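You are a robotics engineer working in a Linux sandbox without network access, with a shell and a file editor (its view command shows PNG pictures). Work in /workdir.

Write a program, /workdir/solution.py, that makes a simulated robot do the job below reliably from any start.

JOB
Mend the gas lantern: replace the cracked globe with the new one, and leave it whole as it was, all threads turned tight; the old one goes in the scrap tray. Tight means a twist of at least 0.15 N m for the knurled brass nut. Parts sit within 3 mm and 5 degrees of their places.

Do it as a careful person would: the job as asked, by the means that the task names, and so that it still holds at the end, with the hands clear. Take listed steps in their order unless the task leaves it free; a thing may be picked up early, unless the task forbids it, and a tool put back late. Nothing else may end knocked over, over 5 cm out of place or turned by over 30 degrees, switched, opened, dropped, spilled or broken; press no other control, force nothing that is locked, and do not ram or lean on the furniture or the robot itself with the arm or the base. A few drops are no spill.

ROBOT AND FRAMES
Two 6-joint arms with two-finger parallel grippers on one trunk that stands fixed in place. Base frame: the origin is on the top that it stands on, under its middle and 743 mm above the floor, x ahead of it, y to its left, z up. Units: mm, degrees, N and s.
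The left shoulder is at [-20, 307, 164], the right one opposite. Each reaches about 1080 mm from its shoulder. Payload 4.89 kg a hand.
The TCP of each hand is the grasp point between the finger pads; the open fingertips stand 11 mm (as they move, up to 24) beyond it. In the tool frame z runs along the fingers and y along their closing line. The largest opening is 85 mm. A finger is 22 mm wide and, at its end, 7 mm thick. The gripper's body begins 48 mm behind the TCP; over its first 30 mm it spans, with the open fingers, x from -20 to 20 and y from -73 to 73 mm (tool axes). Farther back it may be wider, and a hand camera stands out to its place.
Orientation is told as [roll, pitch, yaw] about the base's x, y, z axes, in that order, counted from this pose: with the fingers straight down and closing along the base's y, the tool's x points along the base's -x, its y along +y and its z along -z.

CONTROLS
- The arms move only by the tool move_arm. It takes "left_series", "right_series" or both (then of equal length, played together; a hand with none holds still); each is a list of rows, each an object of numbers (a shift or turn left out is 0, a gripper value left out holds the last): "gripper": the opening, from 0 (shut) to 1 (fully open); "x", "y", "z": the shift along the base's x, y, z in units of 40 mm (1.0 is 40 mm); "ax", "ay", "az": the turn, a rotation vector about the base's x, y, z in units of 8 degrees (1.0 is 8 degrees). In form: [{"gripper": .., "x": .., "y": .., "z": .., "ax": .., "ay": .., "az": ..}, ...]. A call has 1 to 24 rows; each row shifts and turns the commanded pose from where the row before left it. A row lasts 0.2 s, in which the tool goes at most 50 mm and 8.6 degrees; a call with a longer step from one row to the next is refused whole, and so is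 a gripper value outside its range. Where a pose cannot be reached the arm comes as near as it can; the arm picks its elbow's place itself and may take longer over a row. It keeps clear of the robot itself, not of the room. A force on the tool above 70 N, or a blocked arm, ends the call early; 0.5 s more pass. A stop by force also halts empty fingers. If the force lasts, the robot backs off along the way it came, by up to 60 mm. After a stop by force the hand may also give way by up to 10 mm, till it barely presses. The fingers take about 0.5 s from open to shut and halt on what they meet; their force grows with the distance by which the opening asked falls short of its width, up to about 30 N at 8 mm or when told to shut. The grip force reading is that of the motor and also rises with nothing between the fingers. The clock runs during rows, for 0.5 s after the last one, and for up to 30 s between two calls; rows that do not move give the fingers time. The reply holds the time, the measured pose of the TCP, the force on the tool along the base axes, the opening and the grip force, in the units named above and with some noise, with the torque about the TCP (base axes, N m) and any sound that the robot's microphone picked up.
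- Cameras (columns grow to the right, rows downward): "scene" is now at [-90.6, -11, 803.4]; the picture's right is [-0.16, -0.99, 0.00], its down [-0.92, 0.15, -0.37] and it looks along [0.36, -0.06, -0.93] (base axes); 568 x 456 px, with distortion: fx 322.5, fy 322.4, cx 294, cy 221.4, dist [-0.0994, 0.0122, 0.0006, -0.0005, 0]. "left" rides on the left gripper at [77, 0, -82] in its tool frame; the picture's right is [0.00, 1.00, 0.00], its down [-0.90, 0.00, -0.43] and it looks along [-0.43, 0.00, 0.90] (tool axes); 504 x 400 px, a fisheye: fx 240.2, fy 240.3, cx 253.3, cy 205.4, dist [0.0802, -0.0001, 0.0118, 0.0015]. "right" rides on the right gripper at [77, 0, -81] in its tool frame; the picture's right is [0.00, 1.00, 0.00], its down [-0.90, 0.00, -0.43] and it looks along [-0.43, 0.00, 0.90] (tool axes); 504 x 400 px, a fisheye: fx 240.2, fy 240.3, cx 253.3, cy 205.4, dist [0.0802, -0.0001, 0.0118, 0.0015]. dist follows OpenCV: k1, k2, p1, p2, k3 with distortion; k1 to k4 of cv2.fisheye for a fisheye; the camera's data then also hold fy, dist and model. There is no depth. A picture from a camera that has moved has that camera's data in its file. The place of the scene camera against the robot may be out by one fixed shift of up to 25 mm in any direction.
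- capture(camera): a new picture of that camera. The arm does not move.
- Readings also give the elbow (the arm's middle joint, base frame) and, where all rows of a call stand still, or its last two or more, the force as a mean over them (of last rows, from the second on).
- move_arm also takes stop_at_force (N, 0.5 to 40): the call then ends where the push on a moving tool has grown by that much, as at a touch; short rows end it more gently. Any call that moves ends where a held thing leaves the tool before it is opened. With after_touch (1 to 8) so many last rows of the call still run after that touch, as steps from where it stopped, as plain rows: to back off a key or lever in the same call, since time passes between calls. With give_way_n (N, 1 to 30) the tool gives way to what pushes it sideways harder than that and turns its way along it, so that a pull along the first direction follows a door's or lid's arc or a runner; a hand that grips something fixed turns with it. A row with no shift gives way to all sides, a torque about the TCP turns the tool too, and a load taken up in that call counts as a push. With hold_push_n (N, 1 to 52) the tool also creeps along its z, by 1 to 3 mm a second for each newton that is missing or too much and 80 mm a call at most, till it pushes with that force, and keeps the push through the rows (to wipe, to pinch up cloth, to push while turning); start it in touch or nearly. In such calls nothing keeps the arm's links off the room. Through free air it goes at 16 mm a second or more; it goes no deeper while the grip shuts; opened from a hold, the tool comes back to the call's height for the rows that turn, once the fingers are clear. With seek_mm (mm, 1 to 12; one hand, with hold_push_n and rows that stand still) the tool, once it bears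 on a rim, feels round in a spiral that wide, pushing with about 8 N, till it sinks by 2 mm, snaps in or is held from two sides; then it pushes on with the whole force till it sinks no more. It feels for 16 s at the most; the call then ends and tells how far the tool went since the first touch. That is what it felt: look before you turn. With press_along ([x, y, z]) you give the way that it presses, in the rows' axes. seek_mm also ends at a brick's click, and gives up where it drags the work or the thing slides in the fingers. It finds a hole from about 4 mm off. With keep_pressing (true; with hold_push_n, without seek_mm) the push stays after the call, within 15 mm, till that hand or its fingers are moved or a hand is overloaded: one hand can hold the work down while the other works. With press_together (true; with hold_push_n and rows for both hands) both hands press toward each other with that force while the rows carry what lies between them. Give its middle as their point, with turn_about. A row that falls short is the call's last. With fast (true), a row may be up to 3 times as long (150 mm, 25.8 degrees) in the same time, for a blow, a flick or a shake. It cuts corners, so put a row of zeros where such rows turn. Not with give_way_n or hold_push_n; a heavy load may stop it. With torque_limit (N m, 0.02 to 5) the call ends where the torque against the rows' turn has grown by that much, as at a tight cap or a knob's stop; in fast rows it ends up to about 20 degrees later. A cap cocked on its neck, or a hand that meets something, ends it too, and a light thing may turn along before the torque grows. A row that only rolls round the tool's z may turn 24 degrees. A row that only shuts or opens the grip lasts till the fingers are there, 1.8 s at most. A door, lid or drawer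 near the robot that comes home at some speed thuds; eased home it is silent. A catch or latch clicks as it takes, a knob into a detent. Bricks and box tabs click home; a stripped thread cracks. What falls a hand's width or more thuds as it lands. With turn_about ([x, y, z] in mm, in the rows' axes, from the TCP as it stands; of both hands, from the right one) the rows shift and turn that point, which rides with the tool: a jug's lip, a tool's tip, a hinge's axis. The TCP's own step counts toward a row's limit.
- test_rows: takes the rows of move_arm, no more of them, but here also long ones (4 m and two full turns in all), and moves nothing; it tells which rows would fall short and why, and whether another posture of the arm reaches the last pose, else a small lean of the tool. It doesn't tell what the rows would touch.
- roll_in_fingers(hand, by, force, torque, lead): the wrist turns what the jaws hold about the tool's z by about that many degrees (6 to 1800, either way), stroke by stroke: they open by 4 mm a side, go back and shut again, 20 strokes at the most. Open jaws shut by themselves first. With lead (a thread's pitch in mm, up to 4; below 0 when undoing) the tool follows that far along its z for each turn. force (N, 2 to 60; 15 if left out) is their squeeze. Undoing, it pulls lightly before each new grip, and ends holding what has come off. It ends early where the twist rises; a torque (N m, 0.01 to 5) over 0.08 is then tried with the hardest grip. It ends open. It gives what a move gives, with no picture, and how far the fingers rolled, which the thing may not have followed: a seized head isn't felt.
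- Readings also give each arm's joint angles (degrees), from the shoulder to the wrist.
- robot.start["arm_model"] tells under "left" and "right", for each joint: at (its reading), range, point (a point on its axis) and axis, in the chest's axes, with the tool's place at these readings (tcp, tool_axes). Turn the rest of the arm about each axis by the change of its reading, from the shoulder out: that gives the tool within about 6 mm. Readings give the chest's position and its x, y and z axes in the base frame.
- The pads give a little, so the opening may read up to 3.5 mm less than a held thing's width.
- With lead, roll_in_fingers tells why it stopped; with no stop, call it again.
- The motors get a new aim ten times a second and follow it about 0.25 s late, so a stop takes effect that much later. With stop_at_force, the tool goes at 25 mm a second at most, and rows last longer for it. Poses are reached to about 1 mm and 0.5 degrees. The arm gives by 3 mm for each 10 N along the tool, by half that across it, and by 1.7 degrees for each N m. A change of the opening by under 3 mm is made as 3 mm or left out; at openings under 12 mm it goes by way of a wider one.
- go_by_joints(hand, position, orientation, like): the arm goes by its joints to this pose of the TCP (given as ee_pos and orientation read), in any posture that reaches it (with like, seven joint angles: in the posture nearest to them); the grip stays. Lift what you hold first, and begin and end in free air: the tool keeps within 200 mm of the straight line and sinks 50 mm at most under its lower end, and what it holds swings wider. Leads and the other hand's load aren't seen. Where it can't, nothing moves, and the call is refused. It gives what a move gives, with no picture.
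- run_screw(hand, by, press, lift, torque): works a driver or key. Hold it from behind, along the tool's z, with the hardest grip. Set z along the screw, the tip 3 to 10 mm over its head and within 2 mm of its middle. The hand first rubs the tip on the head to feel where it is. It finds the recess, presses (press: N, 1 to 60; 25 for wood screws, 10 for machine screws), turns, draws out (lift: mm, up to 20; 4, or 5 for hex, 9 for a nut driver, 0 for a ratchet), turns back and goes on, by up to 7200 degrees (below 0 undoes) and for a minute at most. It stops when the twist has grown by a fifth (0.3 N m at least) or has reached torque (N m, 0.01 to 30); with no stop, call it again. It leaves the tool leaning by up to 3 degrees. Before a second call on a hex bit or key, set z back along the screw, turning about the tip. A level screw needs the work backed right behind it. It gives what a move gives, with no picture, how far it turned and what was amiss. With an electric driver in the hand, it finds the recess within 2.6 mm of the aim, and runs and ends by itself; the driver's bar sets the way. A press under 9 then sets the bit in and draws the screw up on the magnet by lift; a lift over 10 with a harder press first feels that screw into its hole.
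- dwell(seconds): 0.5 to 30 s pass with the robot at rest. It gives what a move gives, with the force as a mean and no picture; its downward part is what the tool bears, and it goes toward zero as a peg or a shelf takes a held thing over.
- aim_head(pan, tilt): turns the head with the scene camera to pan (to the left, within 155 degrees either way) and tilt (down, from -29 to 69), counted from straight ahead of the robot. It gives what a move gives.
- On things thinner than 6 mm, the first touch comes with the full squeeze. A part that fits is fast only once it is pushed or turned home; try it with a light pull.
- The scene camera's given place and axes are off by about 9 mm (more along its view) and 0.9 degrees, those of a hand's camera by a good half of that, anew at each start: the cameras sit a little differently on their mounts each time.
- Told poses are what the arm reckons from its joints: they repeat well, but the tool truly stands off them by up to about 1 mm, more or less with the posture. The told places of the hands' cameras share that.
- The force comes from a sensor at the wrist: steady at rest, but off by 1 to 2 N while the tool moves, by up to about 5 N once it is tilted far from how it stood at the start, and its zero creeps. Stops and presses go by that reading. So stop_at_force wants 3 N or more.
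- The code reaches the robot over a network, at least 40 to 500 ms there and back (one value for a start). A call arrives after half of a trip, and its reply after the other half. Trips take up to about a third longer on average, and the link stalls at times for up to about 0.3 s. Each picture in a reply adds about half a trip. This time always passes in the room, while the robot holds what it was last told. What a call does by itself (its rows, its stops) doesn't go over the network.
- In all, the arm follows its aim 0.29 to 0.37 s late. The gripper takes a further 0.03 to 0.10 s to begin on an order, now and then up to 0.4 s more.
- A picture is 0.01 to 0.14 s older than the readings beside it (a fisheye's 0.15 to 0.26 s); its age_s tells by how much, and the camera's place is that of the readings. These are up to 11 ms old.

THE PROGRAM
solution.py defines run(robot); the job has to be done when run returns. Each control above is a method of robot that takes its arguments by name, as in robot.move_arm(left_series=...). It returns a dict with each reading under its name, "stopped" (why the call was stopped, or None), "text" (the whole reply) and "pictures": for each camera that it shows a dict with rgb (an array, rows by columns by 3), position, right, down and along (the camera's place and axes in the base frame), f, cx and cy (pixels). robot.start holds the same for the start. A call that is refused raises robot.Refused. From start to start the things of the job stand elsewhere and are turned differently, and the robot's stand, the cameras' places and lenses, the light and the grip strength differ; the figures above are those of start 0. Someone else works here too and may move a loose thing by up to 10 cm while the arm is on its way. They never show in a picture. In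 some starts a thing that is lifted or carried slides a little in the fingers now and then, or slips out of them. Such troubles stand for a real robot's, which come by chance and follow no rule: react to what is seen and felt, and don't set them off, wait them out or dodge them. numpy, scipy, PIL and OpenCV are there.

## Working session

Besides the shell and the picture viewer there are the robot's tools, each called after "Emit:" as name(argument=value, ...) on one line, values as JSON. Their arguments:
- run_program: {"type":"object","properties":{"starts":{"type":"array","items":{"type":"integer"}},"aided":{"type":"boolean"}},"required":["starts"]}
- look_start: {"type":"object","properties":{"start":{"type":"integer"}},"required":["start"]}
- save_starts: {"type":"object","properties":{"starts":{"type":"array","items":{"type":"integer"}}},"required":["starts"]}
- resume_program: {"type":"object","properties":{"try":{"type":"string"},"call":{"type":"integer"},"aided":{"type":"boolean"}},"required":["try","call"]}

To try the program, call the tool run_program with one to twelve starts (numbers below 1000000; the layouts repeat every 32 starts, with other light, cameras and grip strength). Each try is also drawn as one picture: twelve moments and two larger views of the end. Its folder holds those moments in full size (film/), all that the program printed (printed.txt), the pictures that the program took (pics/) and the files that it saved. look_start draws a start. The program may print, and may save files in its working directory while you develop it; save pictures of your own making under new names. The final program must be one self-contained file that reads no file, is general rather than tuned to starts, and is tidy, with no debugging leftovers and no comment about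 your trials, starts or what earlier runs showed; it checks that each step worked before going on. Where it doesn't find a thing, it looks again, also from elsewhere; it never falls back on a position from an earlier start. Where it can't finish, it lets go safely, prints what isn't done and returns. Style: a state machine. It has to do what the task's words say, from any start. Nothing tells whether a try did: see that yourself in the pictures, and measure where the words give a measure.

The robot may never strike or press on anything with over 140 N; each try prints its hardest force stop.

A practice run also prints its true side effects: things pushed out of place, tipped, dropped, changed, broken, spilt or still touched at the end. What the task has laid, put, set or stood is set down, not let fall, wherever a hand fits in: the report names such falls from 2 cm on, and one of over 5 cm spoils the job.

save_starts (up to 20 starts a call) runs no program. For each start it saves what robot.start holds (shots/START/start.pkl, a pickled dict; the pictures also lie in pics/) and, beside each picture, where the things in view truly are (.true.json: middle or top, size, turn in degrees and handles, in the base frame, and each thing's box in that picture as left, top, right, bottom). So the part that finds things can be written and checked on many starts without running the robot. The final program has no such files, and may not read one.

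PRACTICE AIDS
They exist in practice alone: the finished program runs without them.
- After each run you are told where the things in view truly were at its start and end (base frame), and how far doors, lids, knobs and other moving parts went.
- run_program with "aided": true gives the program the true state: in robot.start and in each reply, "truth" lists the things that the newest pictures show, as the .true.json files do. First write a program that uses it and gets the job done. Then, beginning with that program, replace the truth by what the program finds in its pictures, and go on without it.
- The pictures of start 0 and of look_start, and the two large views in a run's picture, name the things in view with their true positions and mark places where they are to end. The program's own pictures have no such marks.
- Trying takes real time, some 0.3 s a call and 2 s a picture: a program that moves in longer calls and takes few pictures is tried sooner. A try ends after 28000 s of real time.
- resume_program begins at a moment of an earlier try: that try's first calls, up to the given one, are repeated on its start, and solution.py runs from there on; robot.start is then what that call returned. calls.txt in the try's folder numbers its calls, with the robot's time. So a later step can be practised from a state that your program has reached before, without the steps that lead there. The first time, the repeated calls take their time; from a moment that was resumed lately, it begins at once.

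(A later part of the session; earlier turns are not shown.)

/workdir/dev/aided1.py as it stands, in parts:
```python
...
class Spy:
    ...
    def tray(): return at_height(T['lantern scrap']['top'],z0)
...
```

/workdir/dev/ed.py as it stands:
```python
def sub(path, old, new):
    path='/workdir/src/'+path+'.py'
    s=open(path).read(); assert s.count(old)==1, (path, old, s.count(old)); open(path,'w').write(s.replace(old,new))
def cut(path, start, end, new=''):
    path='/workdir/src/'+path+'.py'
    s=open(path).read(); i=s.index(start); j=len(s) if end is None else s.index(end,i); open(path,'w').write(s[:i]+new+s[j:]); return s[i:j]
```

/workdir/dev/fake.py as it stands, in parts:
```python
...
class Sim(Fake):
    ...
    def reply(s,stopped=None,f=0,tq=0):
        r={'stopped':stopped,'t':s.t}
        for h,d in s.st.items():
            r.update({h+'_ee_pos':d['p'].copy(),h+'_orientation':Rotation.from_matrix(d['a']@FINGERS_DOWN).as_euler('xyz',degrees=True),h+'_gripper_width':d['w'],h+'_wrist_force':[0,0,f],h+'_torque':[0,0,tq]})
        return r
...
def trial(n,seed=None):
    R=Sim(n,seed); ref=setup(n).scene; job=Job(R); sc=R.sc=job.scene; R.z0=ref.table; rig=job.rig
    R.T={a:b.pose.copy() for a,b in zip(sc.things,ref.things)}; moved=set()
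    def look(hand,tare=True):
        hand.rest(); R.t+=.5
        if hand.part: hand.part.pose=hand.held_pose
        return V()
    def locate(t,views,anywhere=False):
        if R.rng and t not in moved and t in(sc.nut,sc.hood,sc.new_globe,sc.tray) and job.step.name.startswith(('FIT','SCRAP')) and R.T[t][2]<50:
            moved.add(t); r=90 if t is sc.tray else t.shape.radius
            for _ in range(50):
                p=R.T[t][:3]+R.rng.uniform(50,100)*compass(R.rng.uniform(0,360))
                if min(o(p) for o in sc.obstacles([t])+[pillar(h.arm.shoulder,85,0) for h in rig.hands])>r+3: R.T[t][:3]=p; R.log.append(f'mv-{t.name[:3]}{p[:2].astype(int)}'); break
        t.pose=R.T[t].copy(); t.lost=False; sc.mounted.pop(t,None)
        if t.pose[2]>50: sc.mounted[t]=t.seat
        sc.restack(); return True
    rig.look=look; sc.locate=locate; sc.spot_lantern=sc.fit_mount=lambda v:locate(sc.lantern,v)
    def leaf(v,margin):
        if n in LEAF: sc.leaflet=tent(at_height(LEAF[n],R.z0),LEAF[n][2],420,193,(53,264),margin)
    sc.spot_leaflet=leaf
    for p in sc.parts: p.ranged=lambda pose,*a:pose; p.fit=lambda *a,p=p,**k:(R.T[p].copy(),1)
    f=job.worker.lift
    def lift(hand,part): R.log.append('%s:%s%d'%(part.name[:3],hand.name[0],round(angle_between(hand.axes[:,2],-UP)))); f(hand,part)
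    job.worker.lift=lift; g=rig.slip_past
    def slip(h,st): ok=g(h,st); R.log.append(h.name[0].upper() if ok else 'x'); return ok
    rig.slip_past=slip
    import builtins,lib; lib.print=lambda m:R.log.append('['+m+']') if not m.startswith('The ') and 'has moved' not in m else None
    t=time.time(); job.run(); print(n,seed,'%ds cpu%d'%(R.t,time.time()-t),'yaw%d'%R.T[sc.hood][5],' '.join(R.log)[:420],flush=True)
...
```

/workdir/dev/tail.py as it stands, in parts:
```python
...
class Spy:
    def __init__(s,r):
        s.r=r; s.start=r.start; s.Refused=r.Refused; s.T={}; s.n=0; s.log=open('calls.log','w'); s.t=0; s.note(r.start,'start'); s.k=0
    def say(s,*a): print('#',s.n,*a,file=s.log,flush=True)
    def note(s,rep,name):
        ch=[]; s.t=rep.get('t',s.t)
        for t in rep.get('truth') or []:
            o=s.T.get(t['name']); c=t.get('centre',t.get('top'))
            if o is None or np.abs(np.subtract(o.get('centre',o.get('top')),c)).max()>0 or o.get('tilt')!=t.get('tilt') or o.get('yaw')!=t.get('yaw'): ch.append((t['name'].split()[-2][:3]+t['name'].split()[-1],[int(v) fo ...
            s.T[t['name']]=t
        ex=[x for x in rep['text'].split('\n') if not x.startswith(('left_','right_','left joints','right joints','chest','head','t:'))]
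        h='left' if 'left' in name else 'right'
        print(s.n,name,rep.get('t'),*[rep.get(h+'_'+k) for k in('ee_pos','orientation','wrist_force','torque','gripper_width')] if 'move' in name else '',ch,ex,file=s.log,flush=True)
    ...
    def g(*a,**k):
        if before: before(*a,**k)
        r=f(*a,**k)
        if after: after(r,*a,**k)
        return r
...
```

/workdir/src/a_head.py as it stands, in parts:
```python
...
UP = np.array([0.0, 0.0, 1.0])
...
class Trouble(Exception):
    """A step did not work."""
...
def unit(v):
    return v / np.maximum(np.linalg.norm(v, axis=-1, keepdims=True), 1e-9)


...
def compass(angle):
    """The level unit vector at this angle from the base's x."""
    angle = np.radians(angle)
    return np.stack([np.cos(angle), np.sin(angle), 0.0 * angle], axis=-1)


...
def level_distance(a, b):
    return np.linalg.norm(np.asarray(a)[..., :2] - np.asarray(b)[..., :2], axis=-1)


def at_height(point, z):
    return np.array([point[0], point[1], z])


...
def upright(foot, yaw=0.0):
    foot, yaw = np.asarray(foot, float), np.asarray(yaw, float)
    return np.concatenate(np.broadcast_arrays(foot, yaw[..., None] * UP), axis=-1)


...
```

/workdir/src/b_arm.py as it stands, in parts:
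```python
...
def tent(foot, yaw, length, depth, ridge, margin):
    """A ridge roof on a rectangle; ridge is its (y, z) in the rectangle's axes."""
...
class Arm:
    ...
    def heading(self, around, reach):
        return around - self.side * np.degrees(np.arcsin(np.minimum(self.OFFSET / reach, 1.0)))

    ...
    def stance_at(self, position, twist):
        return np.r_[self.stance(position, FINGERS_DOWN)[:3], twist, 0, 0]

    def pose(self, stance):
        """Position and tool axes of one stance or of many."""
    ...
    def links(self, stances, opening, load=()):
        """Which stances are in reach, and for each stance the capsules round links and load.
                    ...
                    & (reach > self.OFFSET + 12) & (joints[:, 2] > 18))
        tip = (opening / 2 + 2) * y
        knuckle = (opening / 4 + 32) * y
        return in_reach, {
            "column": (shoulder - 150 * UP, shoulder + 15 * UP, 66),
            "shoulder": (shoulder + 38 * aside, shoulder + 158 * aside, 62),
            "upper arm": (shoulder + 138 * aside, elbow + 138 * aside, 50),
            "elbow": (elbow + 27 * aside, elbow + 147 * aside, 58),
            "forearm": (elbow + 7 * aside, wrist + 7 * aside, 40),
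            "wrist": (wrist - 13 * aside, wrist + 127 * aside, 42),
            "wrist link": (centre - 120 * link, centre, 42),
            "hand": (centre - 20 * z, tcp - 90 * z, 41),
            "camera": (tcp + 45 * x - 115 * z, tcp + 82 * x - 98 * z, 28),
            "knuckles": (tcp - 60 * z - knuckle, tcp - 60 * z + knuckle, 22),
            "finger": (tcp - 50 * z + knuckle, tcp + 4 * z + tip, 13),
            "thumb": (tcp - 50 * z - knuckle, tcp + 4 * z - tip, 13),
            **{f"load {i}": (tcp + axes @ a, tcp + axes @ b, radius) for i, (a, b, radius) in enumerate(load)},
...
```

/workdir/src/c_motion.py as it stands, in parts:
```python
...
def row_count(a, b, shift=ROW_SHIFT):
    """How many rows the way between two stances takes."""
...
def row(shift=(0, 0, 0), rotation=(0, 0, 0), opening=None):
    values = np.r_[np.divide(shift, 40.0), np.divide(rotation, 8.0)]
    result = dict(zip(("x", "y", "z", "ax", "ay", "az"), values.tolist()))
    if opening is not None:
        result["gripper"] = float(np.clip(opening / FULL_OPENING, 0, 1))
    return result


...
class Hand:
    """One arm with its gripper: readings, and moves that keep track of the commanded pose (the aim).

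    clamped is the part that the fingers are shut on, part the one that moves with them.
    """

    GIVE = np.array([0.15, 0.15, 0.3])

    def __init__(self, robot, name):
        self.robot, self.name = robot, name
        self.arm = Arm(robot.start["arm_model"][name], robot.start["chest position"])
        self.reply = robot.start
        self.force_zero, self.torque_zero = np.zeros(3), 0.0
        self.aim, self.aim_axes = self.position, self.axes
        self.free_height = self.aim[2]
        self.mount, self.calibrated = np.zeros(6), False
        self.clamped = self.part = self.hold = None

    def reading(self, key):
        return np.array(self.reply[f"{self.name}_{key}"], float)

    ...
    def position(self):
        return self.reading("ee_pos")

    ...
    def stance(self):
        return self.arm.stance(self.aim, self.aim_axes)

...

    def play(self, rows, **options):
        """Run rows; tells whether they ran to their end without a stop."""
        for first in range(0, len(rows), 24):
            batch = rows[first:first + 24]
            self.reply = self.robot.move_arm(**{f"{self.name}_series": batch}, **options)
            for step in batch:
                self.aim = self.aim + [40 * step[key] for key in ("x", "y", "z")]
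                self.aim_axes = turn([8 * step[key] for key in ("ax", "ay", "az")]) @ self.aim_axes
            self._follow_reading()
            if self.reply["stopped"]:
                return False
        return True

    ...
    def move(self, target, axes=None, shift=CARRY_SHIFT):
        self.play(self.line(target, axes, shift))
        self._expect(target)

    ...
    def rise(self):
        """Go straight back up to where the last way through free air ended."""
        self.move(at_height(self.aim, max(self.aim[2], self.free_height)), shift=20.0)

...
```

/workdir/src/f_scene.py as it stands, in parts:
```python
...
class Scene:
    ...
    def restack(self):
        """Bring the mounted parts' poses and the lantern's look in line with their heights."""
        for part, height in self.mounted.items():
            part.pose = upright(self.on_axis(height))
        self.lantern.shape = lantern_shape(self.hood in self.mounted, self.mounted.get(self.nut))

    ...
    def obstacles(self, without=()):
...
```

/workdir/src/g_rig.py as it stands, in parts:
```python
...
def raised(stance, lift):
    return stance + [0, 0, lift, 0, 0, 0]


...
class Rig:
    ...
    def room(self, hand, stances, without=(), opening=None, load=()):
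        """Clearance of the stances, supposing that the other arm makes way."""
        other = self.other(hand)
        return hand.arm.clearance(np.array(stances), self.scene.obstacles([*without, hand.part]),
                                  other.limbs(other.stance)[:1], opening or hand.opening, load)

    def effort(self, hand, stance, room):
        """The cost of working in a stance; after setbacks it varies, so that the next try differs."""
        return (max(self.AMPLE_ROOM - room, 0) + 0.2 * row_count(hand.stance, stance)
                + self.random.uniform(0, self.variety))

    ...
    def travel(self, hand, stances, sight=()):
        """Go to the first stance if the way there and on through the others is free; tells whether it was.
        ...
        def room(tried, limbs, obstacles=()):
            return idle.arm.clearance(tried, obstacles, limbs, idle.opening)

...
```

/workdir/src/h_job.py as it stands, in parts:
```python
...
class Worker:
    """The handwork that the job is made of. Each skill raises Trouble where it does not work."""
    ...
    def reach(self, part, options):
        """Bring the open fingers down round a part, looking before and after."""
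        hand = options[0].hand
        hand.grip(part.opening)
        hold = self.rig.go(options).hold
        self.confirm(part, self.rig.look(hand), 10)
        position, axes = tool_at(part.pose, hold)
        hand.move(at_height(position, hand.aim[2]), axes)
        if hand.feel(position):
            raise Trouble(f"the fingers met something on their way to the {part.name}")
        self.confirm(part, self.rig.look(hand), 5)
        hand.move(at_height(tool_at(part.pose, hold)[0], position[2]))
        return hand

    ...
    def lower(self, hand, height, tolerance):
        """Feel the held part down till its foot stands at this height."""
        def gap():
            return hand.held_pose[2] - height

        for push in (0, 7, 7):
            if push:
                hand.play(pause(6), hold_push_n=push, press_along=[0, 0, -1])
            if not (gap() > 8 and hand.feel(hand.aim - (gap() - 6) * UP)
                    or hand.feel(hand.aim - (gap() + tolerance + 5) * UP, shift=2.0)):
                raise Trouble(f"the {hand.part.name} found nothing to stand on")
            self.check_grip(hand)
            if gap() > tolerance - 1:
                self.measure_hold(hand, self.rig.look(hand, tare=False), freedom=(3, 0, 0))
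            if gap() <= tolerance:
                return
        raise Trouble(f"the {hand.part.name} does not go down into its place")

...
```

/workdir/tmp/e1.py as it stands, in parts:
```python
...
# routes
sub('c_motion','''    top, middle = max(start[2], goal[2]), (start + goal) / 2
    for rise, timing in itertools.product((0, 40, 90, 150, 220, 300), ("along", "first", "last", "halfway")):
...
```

View /workdir/tmp/m1.png

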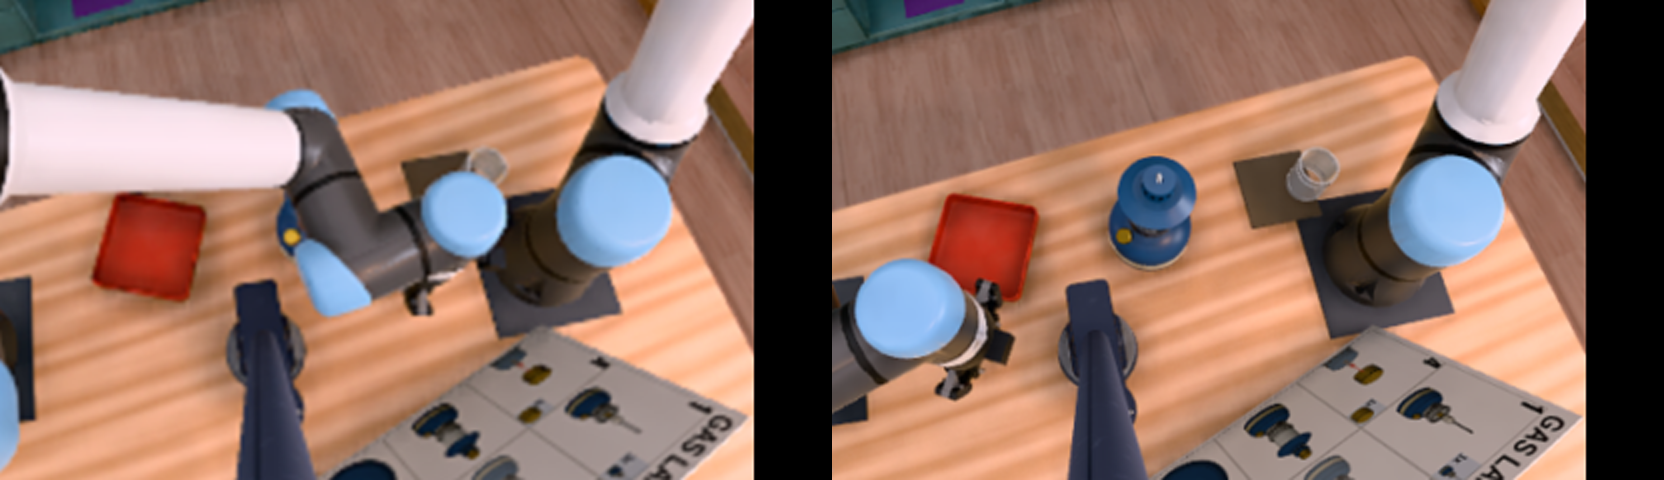

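```bash
cd /workdir
cat > dev/probe.py <<'E'

import os
def run(robot):
    n=int(os.getcwd().split('start')[-1]) if 'start' in os.getcwd() else 0
    w=Worker(robot); sc,rig=w.scene,w.rig; h=rig.hands[0]; T={}
    def note(rep):
        for t in rep.get('truth') or []: T[t['name']]=t
    note(robot.start)
    z0=sc.table=T['gas lantern tank']['foot_top_z'][0]
    sc.lantern.pose=upright(at_height(T['gas lantern tank']['centre'],z0)); sc.restack()
    sc.tray.pose=upright(at_height(T['lantern scrap']['top'],z0),T['lantern scrap']['yaw'])
    sc.new_globe.pose=upright(np.array(T['new globe']['centre'])-35*UP)
    sc.leaflet=tent(np.array([-201,-227,z0]),111,420,193,(53,264),5)
    k=int(robot.start['pictures']['scene']['rgb'].sum())
    P=[(u,v) for v in (0,-40,40,-75,75,110,150,190) for u in (0,-30,30,-60,60,-90)]
    print('cwd',os.getcwd(),n)
    for u,v in P[(n//32)%4::4]:
        top=np.array(T['knurled brass nut']['centre'],float)+9*UP
        p=top.copy()
        for _ in range(20):
            st=h.arm.stance_at(p,0); hd=h.arm.heading(*st[:2])
            p=top+(100-u)*compass(hd)+(134-v)*h.arm.side*compass(hd+90)
        if level_distance(p,top)<115: continue
        p[2]=top[2]+40-242
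        S=[h.arm.stance_at(p,t) for t in range(-150,151,30)]
        def rm(s):
            _,L=h.arm.links(s[None],85)
            return min(min(g(np.linspace(L[q][0][0],L[q][1][0],5)).min() for g in sc.obstacles()+sc.robot_feet)-L[q][2] for q in ('hand','camera','knuckles','finger','thumb'))
        st=max(S,key=lambda s:min(rm(s),30)-0.01*abs(s[3]-h.stance[3]))
        if rm(st)<8: print(u,v,'no room'); continue
        if not rig.travel(h,[raised(st,130),st]): print(u,v,'no way'); continue
        h.move(p+68*UP); hit=None
        while h.aim[2]>p[2]+1 and not hit:
            before=h.position[2]; h.play([row(-4*UP)]); note(h.reply)
            hit=[l for l in h.reply['text'].split('\n') if 'leant' in l or 'stopped' in l or 'reach' in l] or (T['gas lantern tank'].get('tilt',0)>1 and ['tilt']) or (level_distance(T['knurled brass nut']['centre'],top)>2 and ['moved'])
        print(u,v,'%.0f..%.0f'%(before+242-top[2],h.position[2]+242-top[2]),hit and hit[0][:60],flush=True)
        h.rise()
E
./build probe
```

```text
1823 solution.py
```

Emit:
run_program(starts=[0,32,64,96], aided=true)

```text
start 0: the program ran to its end; ended at 114 s after 93 calls; force stops 0; side effects: none; picture: runs/018_start0/film.png
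truly, at the start (base frame, mm): gas lantern tank middle [156.0, -101.0, 104.0], turned 116.0 degrees; new globe middle [188.0, -352.0, 38.0], turned -80.0 degrees; lantern hood middle [156.0, -101.0, 178.0], turned 116.0 degrees; knurled brass nut middle [156.0, -101.0, 208.0], turned 116.0 degrees; cracked globe middle [156.0, -101.0, 130.0], turned 116.0 degrees; lantern scrap top [171.0, 141.0, 1.0], turned 71.0 degrees
truly, at the end (base frame, mm): gas lantern tank middle [156.0, -101.0, 104.0], turned 116.0 degrees; new globe middle [188.0, -352.0, 38.0], turned -80.0 degrees; lantern hood middle [157.0, -102.0, 178.0], turned 116.0 degrees; knurled brass nut middle [156.0, -101.0, 208.0], turned 116.0 degrees; cracked globe middle [157.0, -101.0, 130.0], turned 116.0 degrees; lantern scrap top [171.0, 141.0, 1.0], turned 71.0 degrees; spare globe board middle [189.0, -309.0, 0.0], turned 91.0 degrees; lantern leaflet middle [-201.0, -227.0, 129.0], turned 111.0 degrees; scrap tray middle [171.0, 141.0, 11.0], turned 71.0 degrees
cwd /workdir/runs/018_start0 0
0 0 64..62 the left forearm leant on something, up to 16 N
60 0 52..48 the left forearm leant on something, up to 6 N
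30 -40 51..48 the left forearm leant on something, up to 6 N
0 40 63..60 the left forearm leant on something, up to 6 N
30 -75 no way
0 75 43..39 False

start 32: the program ran to its end; ended at 217 s after 185 calls; force stops 0; side effects: none; picture: runs/018_start32/film.png
truly, at the start (base frame, mm): gas lantern tank middle [156.0, -101.0, 104.0], turned 116.0 degrees; new globe middle [188.0, -352.0, 38.0], turned -80.0 degrees; lantern hood middle [156.0, -101.0, 178.0], turned 116.0 degrees; knurled brass nut middle [156.0, -101.0, 208.0], turned 116.0 degrees; cracked globe middle [156.0, -101.0, 130.0], turned 116.0 degrees; lantern scrap top [171.0, 141.0, 1.0], turned 71.0 degrees
truly, at the end (base frame, mm): gas lantern tank middle [156.0, -101.0, 104.0], turned 116.0 degrees; new globe middle [188.0, -352.0, 38.0], turned -80.0 degrees; lantern hood middle [155.0, -100.0, 178.0], turned 116.0 degrees; knurled brass nut middle [156.0, -101.0, 208.0], turned 116.0 degrees; cracked globe middle [155.0, -100.0, 130.0], turned 116.0 degrees; lantern scrap top [171.0, 141.0, 1.0], turned 71.0 degrees; spare globe board middle [189.0, -309.0, 0.0], turned 91.0 degrees; scrap tray middle [171.0, 141.0, 11.0], turned 71.0 degrees
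cwd /workdir/runs/018_start32 32
-30 0 59..57 the left forearm leant on something, up to 11 N
-90 0 no room
-60 -40 43..40 False
-30 40 52..50 the left forearm leant on something, up to 15 N
-90 40 no room
-60 -75 43..40 False
-30 75 44..40 False
-90 75 no room
-60 110 44..40 False
-30 150 44..40 False
-90 150 44..40 False
-60 190 44..40 False

start 64: the program ran to its end; ended at 90 s after 75 calls; force stops 0; side effects: none; picture: runs/018_start64/film.png
truly, at the start (base frame, mm): gas lantern tank middle [156.0, -101.0, 104.0], turned 116.0 degrees; new globe middle [188.0, -352.0, 38.0], turned -80.0 degrees; lantern hood middle [156.0, -101.0, 178.0], turned 116.0 degrees; knurled brass nut middle [156.0, -101.0, 208.0], turned 116.0 degrees; cracked globe middle [156.0, -101.0, 130.0], turned 116.0 degrees; lantern scrap top [171.0, 141.0, 1.0], turned 71.0 degrees
truly, at the end (base frame, mm): gas lantern tank middle [156.0, -101.0, 104.0], turned 116.0 degrees; new globe middle [188.0, -352.0, 38.0], turned -80.0 degrees; lantern hood middle [156.0, -101.0, 178.0], turned 116.0 degrees; knurled brass nut middle [156.0, -101.0, 208.0], turned 116.0 degrees; cracked globe middle [156.0, -101.0, 130.0], turned 116.0 degrees; lantern scrap top [171.0, 141.0, 1.0], turned 71.0 degrees; lantern leaflet middle [-201.0, -227.0, 129.0], turned 111.0 degrees; spare globe board middle [189.0, -309.0, 0.0], turned 91.0 degrees; scrap tray middle [171.0, 141.0, 11.0], turned 71.0 degrees
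cwd /workdir/runs/018_start64 64
30 0 64..62 the left forearm leant on something, up to 14 N
0 -40 52..50 the left forearm leant on something, up to 23 N
60 -40 no way
30 40 60..57 the left forearm leant on something, up to 11 N
0 -75 43..39 False
60 -75 no way

start 96: the program ran to its end; ended at 215 s after 212 calls; force stops 0; side effects: none; picture: runs/018_start96/film.png
truly, at the start (base frame, mm): gas lantern tank middle [156.0, -101.0, 104.0], turned 116.0 degrees; new globe middle [188.0, -352.0, 38.0], turned -80.0 degrees; lantern hood middle [156.0, -101.0, 178.0], turned 116.0 degrees; knurled brass nut middle [156.0, -101.0, 208.0], turned 116.0 degrees; cracked globe middle [156.0, -101.0, 130.0], turned 116.0 degrees; lantern scrap top [171.0, 141.0, 1.0], turned 71.0 degrees
truly, at the end (base frame, mm): gas lantern tank middle [156.0, -101.0, 104.0], turned 116.0 degrees; new globe middle [188.0, -352.0, 38.0], turned -80.0 degrees; lantern hood middle [156.0, -101.0, 178.0], turned 116.0 degrees; knurled brass nut middle [156.0, -101.0, 208.0], turned 116.0 degrees; cracked globe middle [156.0, -101.0, 130.0], turned 116.0 degrees; lantern scrap top [171.0, 141.0, 1.0], turned 71.0 degrees; spare globe board middle [189.0, -309.0, 0.0], turned 91.0 degrees; scrap tray middle [171.0, 141.0, 11.0], turned 71.0 degrees
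cwd /workdir/runs/018_start96 96
-60 0 44..40 False
-30 -40 44..40 False
-90 -40 no room
-60 40 44..40 False
-30 -75 44..40 False
-90 -75 no room
-60 75 44..40 False
-30 110 44..40 False
-90 110 44..40 False
-60 150 44..40 False
-30 190 44..41 False
-90 190 44..40 False
```

```bash
cd /workdir/dev; python - <<'E'
from ed import *
sub('b_arm','''"forearm": (elbow + 7 * aside, wrist + 7 * aside, 40),''','''"forearm": (elbow + 7 * aside, wrist + 7 * aside + 12 * unit(wrist - elbow), 60),''')
E
python - <<'E'
s=open('/workdir/dev/fake.py').read()
s=s.replace("    import builtins,lib;","""    tr=rig.travel; R.room=[]
    def travel(h,st,*a):
        ok=tr(h,st,*a)
        if ok:
            wo=[t for t in sc.things if t.pose is not None and level_distance(t.pose,h.arm.pose(st[-1])[0])<40]
            r=rig.room(h,st,wo).min()
            if r<20: R.log.append('<%d>'%r)
        return ok
    rig.travel=travel
    import builtins,lib;""")
open('/workdir/dev/fake.py','w').write(s)
E
(OMP_NUM_THREADS=1 timeout 500 python fake.py - $(seq 0 15) > ../tmp/fa.txt 2>&1 &  OMP_NUM_THREADS=1 timeout 500 python fake.py - $(seq 16 31) > ../tmp/fb.txt 2>&1; wait); cat ../tmp/fa.txt ../tmp/fb.txt | sed 's/L L L L R R R R//; s/None//' | cut -c1-250
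```

```text
0  494s cpu6 yaw0  R nut:l0 R <15> hoo:l0 cra:l0 <11> new:l0 hoo:l0 <15> nut:l0 L
1  492s cpu7 yaw0  nut:l0 R <15> hoo:l0 R R cra:l0 new:l0 hoo:l0 <15> nut:l0 L
2  494s cpu6 yaw0  nut:l0 hoo:l0 R cra:l0 new:l0 hoo:l0 nut:l0 L
3  490s cpu5 yaw0  nut:l0 R <17> hoo:l0 <18> cra:l0 new:l0 <17> hoo:l0 <16> nut:l0 L
4  492s cpu6 yaw0  nut:l0 hoo:l0 cra:l0 new:l0 R hoo:l0 nut:l0 L
5  526s cpu15 yaw0  R nut:l0 hoo:l0 x x x x x x x x x L cra:r0 L R new:l0 hoo:l0 nut:l0 L
6  492s cpu6 yaw0  nut:l0 hoo:l0 cra:l0 R new:l0 hoo:l0 nut:l0 L
7  492s cpu5 yaw0  nut:l0 hoo:l0 R cra:l0 <14> new:l0 hoo:l0 nut:l0 L
8  493s cpu6 yaw0  R nut:l0 hoo:l0 R cra:l0 new:l0 hoo:l0 nut:l0 L
9  494s cpu5 yaw0  nut:l0 R hoo:l0 cra:l0 new:l15 hoo:l0 nut:l0 L
10  527s cpu8 yaw0  L nut:r0 R hoo:l0 L cra:r0 new:r0 hoo:l0 R nut:r0 L L R
11  530s cpu9 yaw0  R nut:l0 hoo:l0 cra:l0 L new:r0 hoo:r0 R nut:l0 L R
12  491s cpu6 yaw0  nut:l0 hoo:l0 R cra:l0 new:l0 hoo:l0 nut:l0 L
13  495s cpu6 yaw0  nut:r0 hoo:r0 cra:r0 L new:r30 hoo:r0 L nut:r0 x
14  517s cpu7 yaw0  R nut:l0 hoo:l0 cra:l0 new:l0 hoo:r0 L R nut:l0 L
15  491s cpu6 yaw0  nut:l0 hoo:l0 R cra:l0 new:l0 hoo:l0 nut:l0 L
16  490s cpu6 yaw0  nut:l0 hoo:l0 R cra:l0 new:l0 hoo:l0 nut:l0 L
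17  489s cpu5 yaw0  nut:l0 hoo:l0 cra:l0 new:l0 hoo:l0 nut:l0 L
18  489s cpu6 yaw0  nut:l0 hoo:l0 R cra:l0 new:l0 hoo:l0 nut:l0 L
19  490s cpu5 yaw0  nut:l0 hoo:l0 R cra:l0 new:l0 hoo:l0 nut:l0 L
20  512s cpu6 yaw0  R nut:l0 hoo:l0 cra:l0 new:l0 hoo:l0 nut:l0 L
21  491s cpu5 yaw0  nut:l0 hoo:l0 R cra:l0 new:l0 hoo:l0 nut:l0 L
22  523s cpu7 yaw0  R nut:l0 hoo:l0 L cra:r0 R new:l0 hoo:l0 nut:l0 L
23  513s cpu5 yaw0  R nut:l0 hoo:l0 cra:l0 new:l0 hoo:l0 nut:l0 L
24  532s cpu7 yaw0  nut:r0 R hoo:l0 R L cra:r0 new:r0 R hoo:l0 L nut:r0 x
25  492s cpu6 yaw0  R nut:l0 R hoo:l0 R cra:l0 new:l0 hoo:l0 nut:l0 L
26  521s cpu7 yaw0  L nut:r0 hoo:r0 cra:r0 R new:l0 hoo:r0 L nut:r0 R
27  494s cpu6 yaw0  R nut:l0 hoo:l0 R cra:l0 new:l0 R hoo:l0 nut:l0 L
28  489s cpu6 yaw0  nut:l0 hoo:l0 R cra:l0 new:l0 hoo:l0 nut:l0 L
29  490s cpu5 yaw0  nut:l0 hoo:l0 R cra:l0 new:l0 hoo:l0 nut:l0 L
30  491s cpu6 yaw0  nut:l0 hoo:l0 R cra:l0 new:l0 hoo:l0 nut:l0 L
31  498s cpu6 yaw0  L nut:r0 hoo:r0 cra:r0 L new:r0 hoo:r0 nut:r0 R
```

```bash
cd /workdir/dev; python - <<'E'
from ed import *
sub('c_motion','''    clamped is the part that the fingers are shut on, part the one that moves with them.
''','''    clamped is the part that the fingers are shut on, part the one that moves with them.
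    snags are the places where the hand was held up.
''')
sub('c_motion','''        self.clamped = self.part = self.hold = None

    def reading''','''        self.clamped = self.part = self.hold = None
        self.snags = []

    def reading''')
sub('c_motion','''    def play(self, rows, **options):''','''    def snag(self, message):
        self.snags.append(self.position)
        return Trouble(message)

    def play(self, rows, **options):''')
sub('c_motion','''            if self.reply["stopped"]:
                return False
''','''            if "blocked" in (self.reply["stopped"] or ""):
                raise self.snag(f"the {self.name} arm met something")
            if self.reply["stopped"]:
                return False
''')
sub('g_rig','''        return (max(self.AMPLE_ROOM - room, 0) + 0.2 * row_count(hand.stance, stance)
''','''        snags = sum(level_distance(hand.arm.pose(stance)[0], place) < 50 for place in hand.snags)
        return (max(self.AMPLE_ROOM - room, 0) + 0.2 * row_count(hand.stance, stance) + 25 * snags
''')
sub('h_job','raise Trouble(f"the fingers met something on','raise hand.snag(f"the fingers met something on')
sub('h_job','raise Trouble(f"the {hand.part.name} does not go down','raise hand.snag(f"the {hand.part.name} does not go down')
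E
cd ..; python - <<'E'
s=open('/workdir/dev/tail.py').read()
s=s.replace("        h='left' if 'left' in name","        [print('!!',s.n,x[:70]) for x in ex if ('leant' in x or 'sound' in x or 'heard' in x or 'out of reach' in x) and s.k<3 and not setattr(s,'k',s.k+1)]\n        h='left' if 'left' in name").replace("s.note(r.start,'start'); s.k=0","s.k=0; s.note(r.start,'start')")
open('/workdir/dev/tail.py','w').write(s)
E
./build tail; cat runs/01[5-7]*/calls.log | grep -oE "\[('|\")[^]]*\]$" | sed -E 's/[0-9.]+/N/g' | cut -c1-150 | sort | uniq -c | sort -rn | head -30
```

```text
1852 solution.py
   1452 ['taken']
    923 ['every row is in reach']
    141 ["stopped in row N (left hand): the force on the tool changed by as much as was asked; the commanded pose now lies on the row's line, as far along as 
     97 ["stopped in row N (right hand): the force on the tool changed by as much as was asked; the commanded pose now lies on the row's line, as far along as
     54 ['the left forearm leant on something, up to N N', 'hardest press of base, trunk or arm so far: N N', 'stops so far: N']
     37 ['the left forearm leant on something, up to N N', 'hardest press of base, trunk or arm so far: N N', 'stops so far: N', 'stopped in row N (left hand)
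     35 ['hardest press of base, trunk or arm so far: N N', 'stops so far: N']
     15 ['stopped in row N (left hand): the torque grew by the amount asked; the commanded pose is now the measured one']
      8 ['stopped in row N (right hand): the torque grew by the amount asked; the commanded pose is now the measured one']
      2 ['stopped in row N (right hand): the held thing left the tool; the commanded pose is now the measured one']
      2 ['stopped in row N (left hand): the held thing left the tool; the commanded pose is now the measured one']
      1 ['the left forearm leant on something, up to N N']
      1 ['hardest press of base, trunk or arm so far: N N', 'stops so far: N', "stopped in row N (left hand): the force on the tool changed by as much as was 
```

Emit:
run_program(starts=[0,8,10,11,12,14,15,16,20,27,30,45], aided=true)

```text
start 0: the program ran to its end; ended at 706 s after 356 calls; force stops 0; side effects: none; picture: runs/019_start0/film.png
truly, at the start (base frame, mm): gas lantern tank middle [156.0, -101.0, 104.0], turned 116.0 degrees; new globe middle [188.0, -352.0, 38.0], turned -80.0 degrees; lantern hood middle [156.0, -101.0, 178.0], turned 116.0 degrees; knurled brass nut middle [156.0, -101.0, 208.0], turned 116.0 degrees; cracked globe middle [156.0, -101.0, 130.0], turned 116.0 degrees; lantern scrap top [171.0, 141.0, 1.0], turned 71.0 degrees
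truly, at the end (base frame, mm): gas lantern tank middle [155.0, -101.0, 104.0], turned 123.0 degrees; new globe middle [155.0, -100.0, 130.0], turned -107.0 degrees; lantern hood middle [156.0, -100.0, 177.0], turned 126.0 degrees; knurled brass nut middle [155.0, -101.0, 207.0], turned -64.0 degrees; cracked globe middle [167.0, 143.0, 36.0], turned 75.0 degrees; lantern scrap top [171.0, 141.0, 1.0], turned 71.0 degrees; scrap tray middle [171.0, 141.0, 11.0], turned 71.0 degrees
The nut took 0.23 N m and is 0.2 mm from its first height.
The lantern is mended and the cracked globe is in the scrap tray.
l0 l0 l0 l15 l0 l0 706s

start 8: the program ran to its end; ended at 630 s after 361 calls; force stops 0; side effects: none; picture: runs/019_start8/film.png
truly, at the start (base frame, mm): gas lantern tank middle [111.0, -108.0, 101.0], turned 4.0 degrees; new globe middle [162.0, -306.0, 35.0], turned 142.0 degrees; lantern hood middle [111.0, -108.0, 175.0], turned 4.0 degrees; knurled brass nut middle [111.0, -108.0, 205.0], turned 4.0 degrees; cracked globe middle [111.0, -108.0, 127.0], turned 4.0 degrees; lantern scrap top [169.0, 124.0, -2.0], turned 79.0 degrees
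truly, at the end (base frame, mm): gas lantern tank middle [111.0, -107.0, 101.0], turned 1.0 degrees; new globe middle [111.0, -107.0, 127.0], turned 109.0 degrees; lantern hood middle [111.0, -107.0, 175.0], turned 7.0 degrees; knurled brass nut middle [111.0, -107.0, 205.0], turned 52.0 degrees; cracked globe middle [167.0, 120.0, 33.0], turned -33.0 degrees; lantern scrap top [170.0, 124.0, -2.0], turned 79.0 degrees; scrap tray middle [170.0, 124.0, 8.0], turned 79.0 degrees
Setback in trying to put the nut back: the nut has moved.
The nut took 0.22 N m and is 0.2 mm from its first height.
The lantern is mended and the cracked globe is in the scrap tray.
l0 l0 l0 l0 l0 l15 629s

start 10: the program ran to its end; ended at 618 s after 351 calls; force stops 0; side effects: none; picture: runs/019_start10/film.png
truly, at the start (base frame, mm): gas lantern tank middle [240.0, -92.0, 104.0], turned 85.0 degrees; new globe middle [179.0, -250.0, 38.0], turned 135.0 degrees; lantern hood middle [240.0, -92.0, 178.0], turned 85.0 degrees; knurled brass nut middle [240.0, -92.0, 208.0], turned 85.0 degrees; cracked globe middle [240.0, -92.0, 130.0], turned 85.0 degrees; lantern scrap top [162.0, 257.0, 1.0], turned 88.0 degrees
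truly, at the end (base frame, mm): gas lantern tank middle [239.0, -91.0, 104.0], turned 88.0 degrees; new globe middle [239.0, -91.0, 130.0], turned 107.0 degrees; lantern hood middle [240.0, -90.0, 178.0], turned 76.0 degrees; knurled brass nut middle [239.0, -91.0, 208.0], turned 44.0 degrees; cracked globe middle [182.0, 257.0, 36.0], turned -15.0 degrees; lantern scrap top [162.0, 257.0, 1.0], turned 88.0 degrees; scrap tray middle [162.0, 257.0, 11.0], turned 88.0 degrees
The nut took 0.22 N m and is 0.1 mm from its first height.
The lantern is mended and the cracked globe is in the scrap tray.
l0 l0 l0 l0 l4 l0 618s

start 11: the program ran to its end; ended at 768 s after 400 calls; force stops 0; side effects: none; picture: runs/019_start11/film.png
truly, at the start (base frame, mm): gas lantern tank middle [144.0, 27.0, 105.0], turned -126.0 degrees; new globe middle [37.0, 217.0, 36.0], turned -173.0 degrees; lantern hood middle [144.0, 27.0, 179.0], turned -126.0 degrees; knurled brass nut middle [144.0, 27.0, 209.0], turned -126.0 degrees; cracked globe middle [144.0, 27.0, 131.0], turned -126.0 degrees; lantern scrap top [-2.0, -256.0, 2.0], turned -62.0 degrees; lantern leaflet middle [453.0, -9.0, 131.0], turned -82.0 degrees; keep carton short first flap middle [793.0, -8.0, 212.0], turned to 120.0 degrees (shut 0.0, open 190.0)
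truly, at the end (base frame, mm): gas lantern tank middle [146.0, 27.0, 105.0], turned -125.0 degrees; new globe middle [146.0, 27.0, 131.0], turned -174.0 degrees; lantern hood middle [146.0, 27.0, 179.0], turned -127.0 degrees; knurled brass nut middle [146.0, 27.0, 209.0], turned -152.0 degrees; cracked globe middle [-2.0, -256.0, 37.0], turned -66.0 degrees; lantern scrap top [-2.0, -256.0, 2.0], turned -62.0 degrees; scrap tray middle [-2.0, -256.0, 12.0], turned -62.0 degrees; lantern leaflet middle [453.0, -9.0, 131.0], turned -82.0 degrees
truly, parts that move: keep carton short first flap turns from 0 (shut) to 190 (open) degrees: 120 at the start, 120 to 120 on the way, 120 at the end
The nut took 0.25 N m and is 0.4 mm from its first height.
The lantern is mended and the cracked globe is in the scrap tray.
l0 l0 l0 l8 l0 l0 767s

start 12: the program ran to its end; ended at 641 s after 355 calls; force stops 0; side effects: none; picture: runs/019_start12/film.png
truly, at the start (base frame, mm): gas lantern tank middle [162.0, 39.0, 100.0], turned 89.0 degrees; new globe middle [247.0, -243.0, 33.0], turned 47.0 degrees; lantern hood middle [162.0, 39.0, 174.0], turned 89.0 degrees; knurled brass nut middle [162.0, 39.0, 204.0], turned 89.0 degrees; cracked globe middle [162.0, 39.0, 126.0], turned 89.0 degrees; lantern scrap top [183.0, 217.0, -3.0], turned 58.0 degrees
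truly, at the end (base frame, mm): gas lantern tank middle [161.0, 40.0, 100.0], turned 90.0 degrees; new globe middle [161.0, 40.0, 126.0], turned 101.0 degrees; lantern hood middle [160.0, 41.0, 174.0], turned 97.0 degrees; knurled brass nut middle [161.0, 40.0, 204.0], turned -158.0 degrees; cracked globe middle [185.0, 219.0, 32.0], turned 103.0 degrees; lantern scrap top [183.0, 217.0, -3.0], turned 58.0 degrees; scrap tray middle [183.0, 217.0, 7.0], turned 58.0 degrees
Setback in trying to fit the new globe: the new globe has moved.
The nut took 0.32 N m and is 0.2 mm from its first height.
The lantern is mended and the cracked globe is in the scrap tray.
l0 l0 l0 l0 l4 l0 640s

start 14: the program ran to its end; ended at 664 s after 394 calls; force stops 0; side effects: none; picture: runs/019_start14/film.png
truly, at the start (base frame, mm): gas lantern tank middle [170.0, 39.0, 106.0], turned 151.0 degrees; new globe middle [226.0, -322.0, 40.0], turned -5.0 degrees; lantern hood middle [170.0, 39.0, 180.0], turned 151.0 degrees; knurled brass nut middle [170.0, 39.0, 210.0], turned 151.0 degrees; cracked globe middle [170.0, 39.0, 132.0], turned 151.0 degrees; lantern scrap top [171.0, 262.0, 3.0], turned 118.0 degrees
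truly, at the end (base frame, mm): gas lantern tank middle [171.0, 38.0, 106.0], turned 155.0 degrees; new globe middle [170.0, 38.0, 132.0], turned 72.0 degrees; lantern hood middle [171.0, 38.0, 180.0], turned 151.0 degrees; knurled brass nut middle [171.0, 38.0, 210.0], turned 118.0 degrees; cracked globe middle [175.0, 262.0, 38.0], turned -119.0 degrees; lantern scrap top [171.0, 262.0, 3.0], turned 118.0 degrees; scrap tray middle [171.0, 262.0, 13.0], turned 118.0 degrees; lantern leaflet middle [-175.0, -21.0, 132.0], turned 100.0 degrees
Setback in trying to put the nut back: the nut is no longer in its place.
The nut took 0.27 N m and is 0.4 mm from its first height.
The lantern is mended and the cracked globe is in the scrap tray.
l0 l0 r0 l0 l0 l15 664s

start 15: the program ran to its end; ended at 636 s after 357 calls; force stops 0; side effects: none; picture: runs/019_start15/film.png
truly, at the start (base frame, mm): gas lantern tank middle [220.0, -19.0, 97.0], turned 69.0 degrees; new globe middle [205.0, -304.0, 31.0], turned 57.0 degrees; lantern hood middle [220.0, -19.0, 171.0], turned 69.0 degrees; knurled brass nut middle [220.0, -19.0, 201.0], turned 69.0 degrees; cracked globe middle [220.0, -19.0, 123.0], turned 69.0 degrees; lantern scrap top [219.0, 208.0, -6.0], turned 110.0 degrees
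truly, at the end (base frame, mm): gas lantern tank middle [220.0, -20.0, 97.0], turned 70.0 degrees; new globe middle [220.0, -20.0, 123.0], turned 25.0 degrees; lantern hood middle [220.0, -20.0, 171.0], turned 69.0 degrees; knurled brass nut middle [220.0, -20.0, 201.0], turned -72.0 degrees; cracked globe middle [221.0, 204.0, 29.0], turned 145.0 degrees; lantern scrap top [219.0, 208.0, -6.0], turned 110.0 degrees; scrap tray middle [219.0, 208.0, 4.0], turned 110.0 degrees
The nut took 0.22 N m and is 0.0 mm from its first height.
The lantern is mended and the cracked globe is in the scrap tray.
l0 l0 l0 l0 l0 l0 635s

start 16: the program ran to its end; ended at 659 s after 356 calls; force stops 0; side effects: none; picture: runs/019_start16/film.png
truly, at the start (base frame, mm): gas lantern tank middle [157.0, -25.0, 101.0], turned 41.0 degrees; new globe middle [166.0, -235.0, 35.0], turned -1.0 degrees; lantern hood middle [157.0, -25.0, 175.0], turned 41.0 degrees; knurled brass nut middle [157.0, -25.0, 205.0], turned 41.0 degrees; cracked globe middle [157.0, -25.0, 127.0], turned 41.0 degrees; lantern scrap top [203.0, 270.0, -2.0], turned 103.0 degrees
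truly, at the end (base frame, mm): gas lantern tank middle [157.0, -25.0, 101.0], turned 40.0 degrees; new globe middle [157.0, -25.0, 127.0], turned -34.0 degrees; lantern hood middle [157.0, -26.0, 174.0], turned 38.0 degrees; knurled brass nut middle [157.0, -25.0, 204.0], turned -6.0 degrees; cracked globe middle [227.0, 275.0, 33.0], turned 25.0 degrees; lantern scrap top [203.0, 270.0, -2.0], turned 103.0 degrees; scrap tray middle [203.0, 270.0, 8.0], turned 103.0 degrees
The nut took 0.28 N m and is 0.0 mm from its first height.
The lantern is mended and the cracked globe is in the scrap tray.
l0 l0 l0 l0 l0 l0 658s

start 20: the program ran to its end; ended at 663 s after 378 calls; force stops 0; side effects: none; picture: runs/019_start20/film.png
truly, at the start (base frame, mm): gas lantern tank middle [274.0, -24.0, 104.0], turned 95.0 degrees; new globe middle [505.0, -183.0, 36.0], turned 72.0 degrees; lantern hood middle [274.0, -24.0, 178.0], turned 95.0 degrees; knurled brass nut middle [274.0, -24.0, 208.0], turned 95.0 degrees; cracked globe middle [274.0, -24.0, 130.0], turned 95.0 degrees; lantern scrap top [104.0, 203.0, 1.0], turned 142.0 degrees; lantern leaflet middle [173.0, -260.0, 130.0], turned 130.0 degrees; spare globe board middle [494.0, -112.0, 0.0], turned 129.0 degrees
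truly, at the end (base frame, mm): gas lantern tank middle [274.0, -25.0, 104.0], turned 94.0 degrees; new globe middle [275.0, -25.0, 130.0], turned 125.0 degrees; lantern hood middle [275.0, -25.0, 178.0], turned 94.0 degrees; knurled brass nut middle [274.0, -25.0, 208.0], turned 132.0 degrees; cracked globe middle [105.0, 205.0, 36.0], turned 65.0 degrees; lantern scrap top [104.0, 203.0, 1.0], turned 142.0 degrees; lantern leaflet middle [173.0, -260.0, 130.0], turned 130.0 degrees; scrap tray middle [104.0, 203.0, 11.0], turned 142.0 degrees
The nut took 0.25 N m and is 0.6 mm from its first height.
The lantern is mended and the cracked globe is in the scrap tray.
l0 l0 l0 l9 l0 l0 663s

start 27: the program ran to its end; ended at 632 s after 358 calls; force stops 0; side effects: none; picture: runs/019_start27/film.png
truly, at the start (base frame, mm): gas lantern tank middle [55.0, -137.0, 106.0], turned 92.0 degrees; new globe middle [254.0, -368.0, 40.0], turned 138.0 degrees; lantern hood middle [55.0, -137.0, 180.0], turned 92.0 degrees; knurled brass nut middle [55.0, -137.0, 210.0], turned 92.0 degrees; cracked globe middle [55.0, -137.0, 132.0], turned 92.0 degrees; lantern scrap top [228.0, 126.0, 3.0], turned 81.0 degrees
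truly, at the end (base frame, mm): gas lantern tank middle [55.0, -136.0, 106.0], turned 96.0 degrees; new globe middle [55.0, -136.0, 132.0], turned 170.0 degrees; lantern hood middle [55.0, -136.0, 180.0], turned 94.0 degrees; knurled brass nut middle [55.0, -136.0, 210.0], turned -140.0 degrees; cracked globe middle [228.0, 129.0, 38.0], turned -180.0 degrees; lantern scrap top [228.0, 126.0, 3.0], turned 81.0 degrees; scrap tray middle [228.0, 126.0, 13.0], turned 81.0 degrees
The nut took 0.24 N m and is 0.2 mm from its first height.
The lantern is mended and the cracked globe is in the scrap tray.
l0 l0 l0 l0 l0 l0 632s

start 30: the program ran to its end; ended at 727 s after 377 calls; force stops 0; side effects: none; picture: runs/019_start30/film.png
truly, at the start (base frame, mm): gas lantern tank middle [212.0, -107.0, 98.0], turned 156.0 degrees; new globe middle [228.0, -370.0, 32.0], turned 27.0 degrees; lantern hood middle [212.0, -107.0, 172.0], turned 156.0 degrees; knurled brass nut middle [212.0, -107.0, 202.0], turned 156.0 degrees; cracked globe middle [212.0, -107.0, 124.0], turned 156.0 degrees; lantern scrap top [165.0, 214.0, -5.0], turned 72.0 degrees
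truly, at the end (base frame, mm): gas lantern tank middle [212.0, -108.0, 98.0], turned 160.0 degrees; new globe middle [213.0, -109.0, 124.0], turned -16.0 degrees; lantern hood middle [213.0, -109.0, 172.0], turned 160.0 degrees; knurled brass nut middle [212.0, -108.0, 202.0], turned 154.0 degrees; cracked globe middle [167.0, 214.0, 30.0], turned 111.0 degrees; lantern scrap top [165.0, 214.0, -5.0], turned 72.0 degrees; scrap tray middle [165.0, 214.0, 5.0], turned 72.0 degrees
Setback in trying to put the cracked globe in the scrap tray: the left hand did not end its move (stopped in row 5 (left hand): the held thing left the tool; the commanded pose is now the measured one).
The nut took 0.24 N m and is 0.1 mm from its first height.
The lantern is mended and the cracked globe is in the scrap tray.
l0 l0 l0 l0 l0 l0 l0 726s

start 45: the program ran to its end; ended at 779 s after 413 calls; force stops 0; side effects: none; picture: runs/019_start45/film.png
truly, at the start (base frame, mm): gas lantern tank middle [193.0, -82.0, 103.0], turned 70.0 degrees; new globe middle [157.0, -292.0, 35.0], turned -145.0 degrees; lantern hood middle [193.0, -82.0, 177.0], turned 70.0 degrees; knurled brass nut middle [193.0, -82.0, 207.0], turned 70.0 degrees; cracked globe middle [193.0, -82.0, 129.0], turned 70.0 degrees; lantern scrap top [270.0, 262.0, 0.0], turned 95.0 degrees
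truly, at the end (base frame, mm): gas lantern tank middle [194.0, -81.0, 103.0], turned 72.0 degrees; new globe middle [194.0, -82.0, 129.0], turned -128.0 degrees; lantern hood middle [194.0, -82.0, 177.0], turned 68.0 degrees; knurled brass nut middle [194.0, -81.0, 207.0], turned -14.0 degrees; cracked globe middle [269.0, 265.0, 35.0], turned 144.0 degrees; lantern scrap top [270.0, 262.0, 0.0], turned 95.0 degrees; scrap tray middle [270.0, 262.0, 10.0], turned 95.0 degrees
Setback in trying to find the scrap tray and the new globe: no hand can take the new globe to its place.
Setback in trying to find the scrap tray and the new globe: no hand can take the new globe to its place.
Setback in trying to find the scrap tray and the new globe: no hand can take the new globe to its place.
Setback in trying to fit the new globe: the lantern is no longer in its place.
Setback in trying to fit the new globe: the lantern is no longer in its place.
The nut took 0.29 N m and is 0.2 mm from its first height.
The lantern is mended and the cracked globe is in the scrap tray.
r0 r0 r0 r22 r0 r0 r17 778s
```

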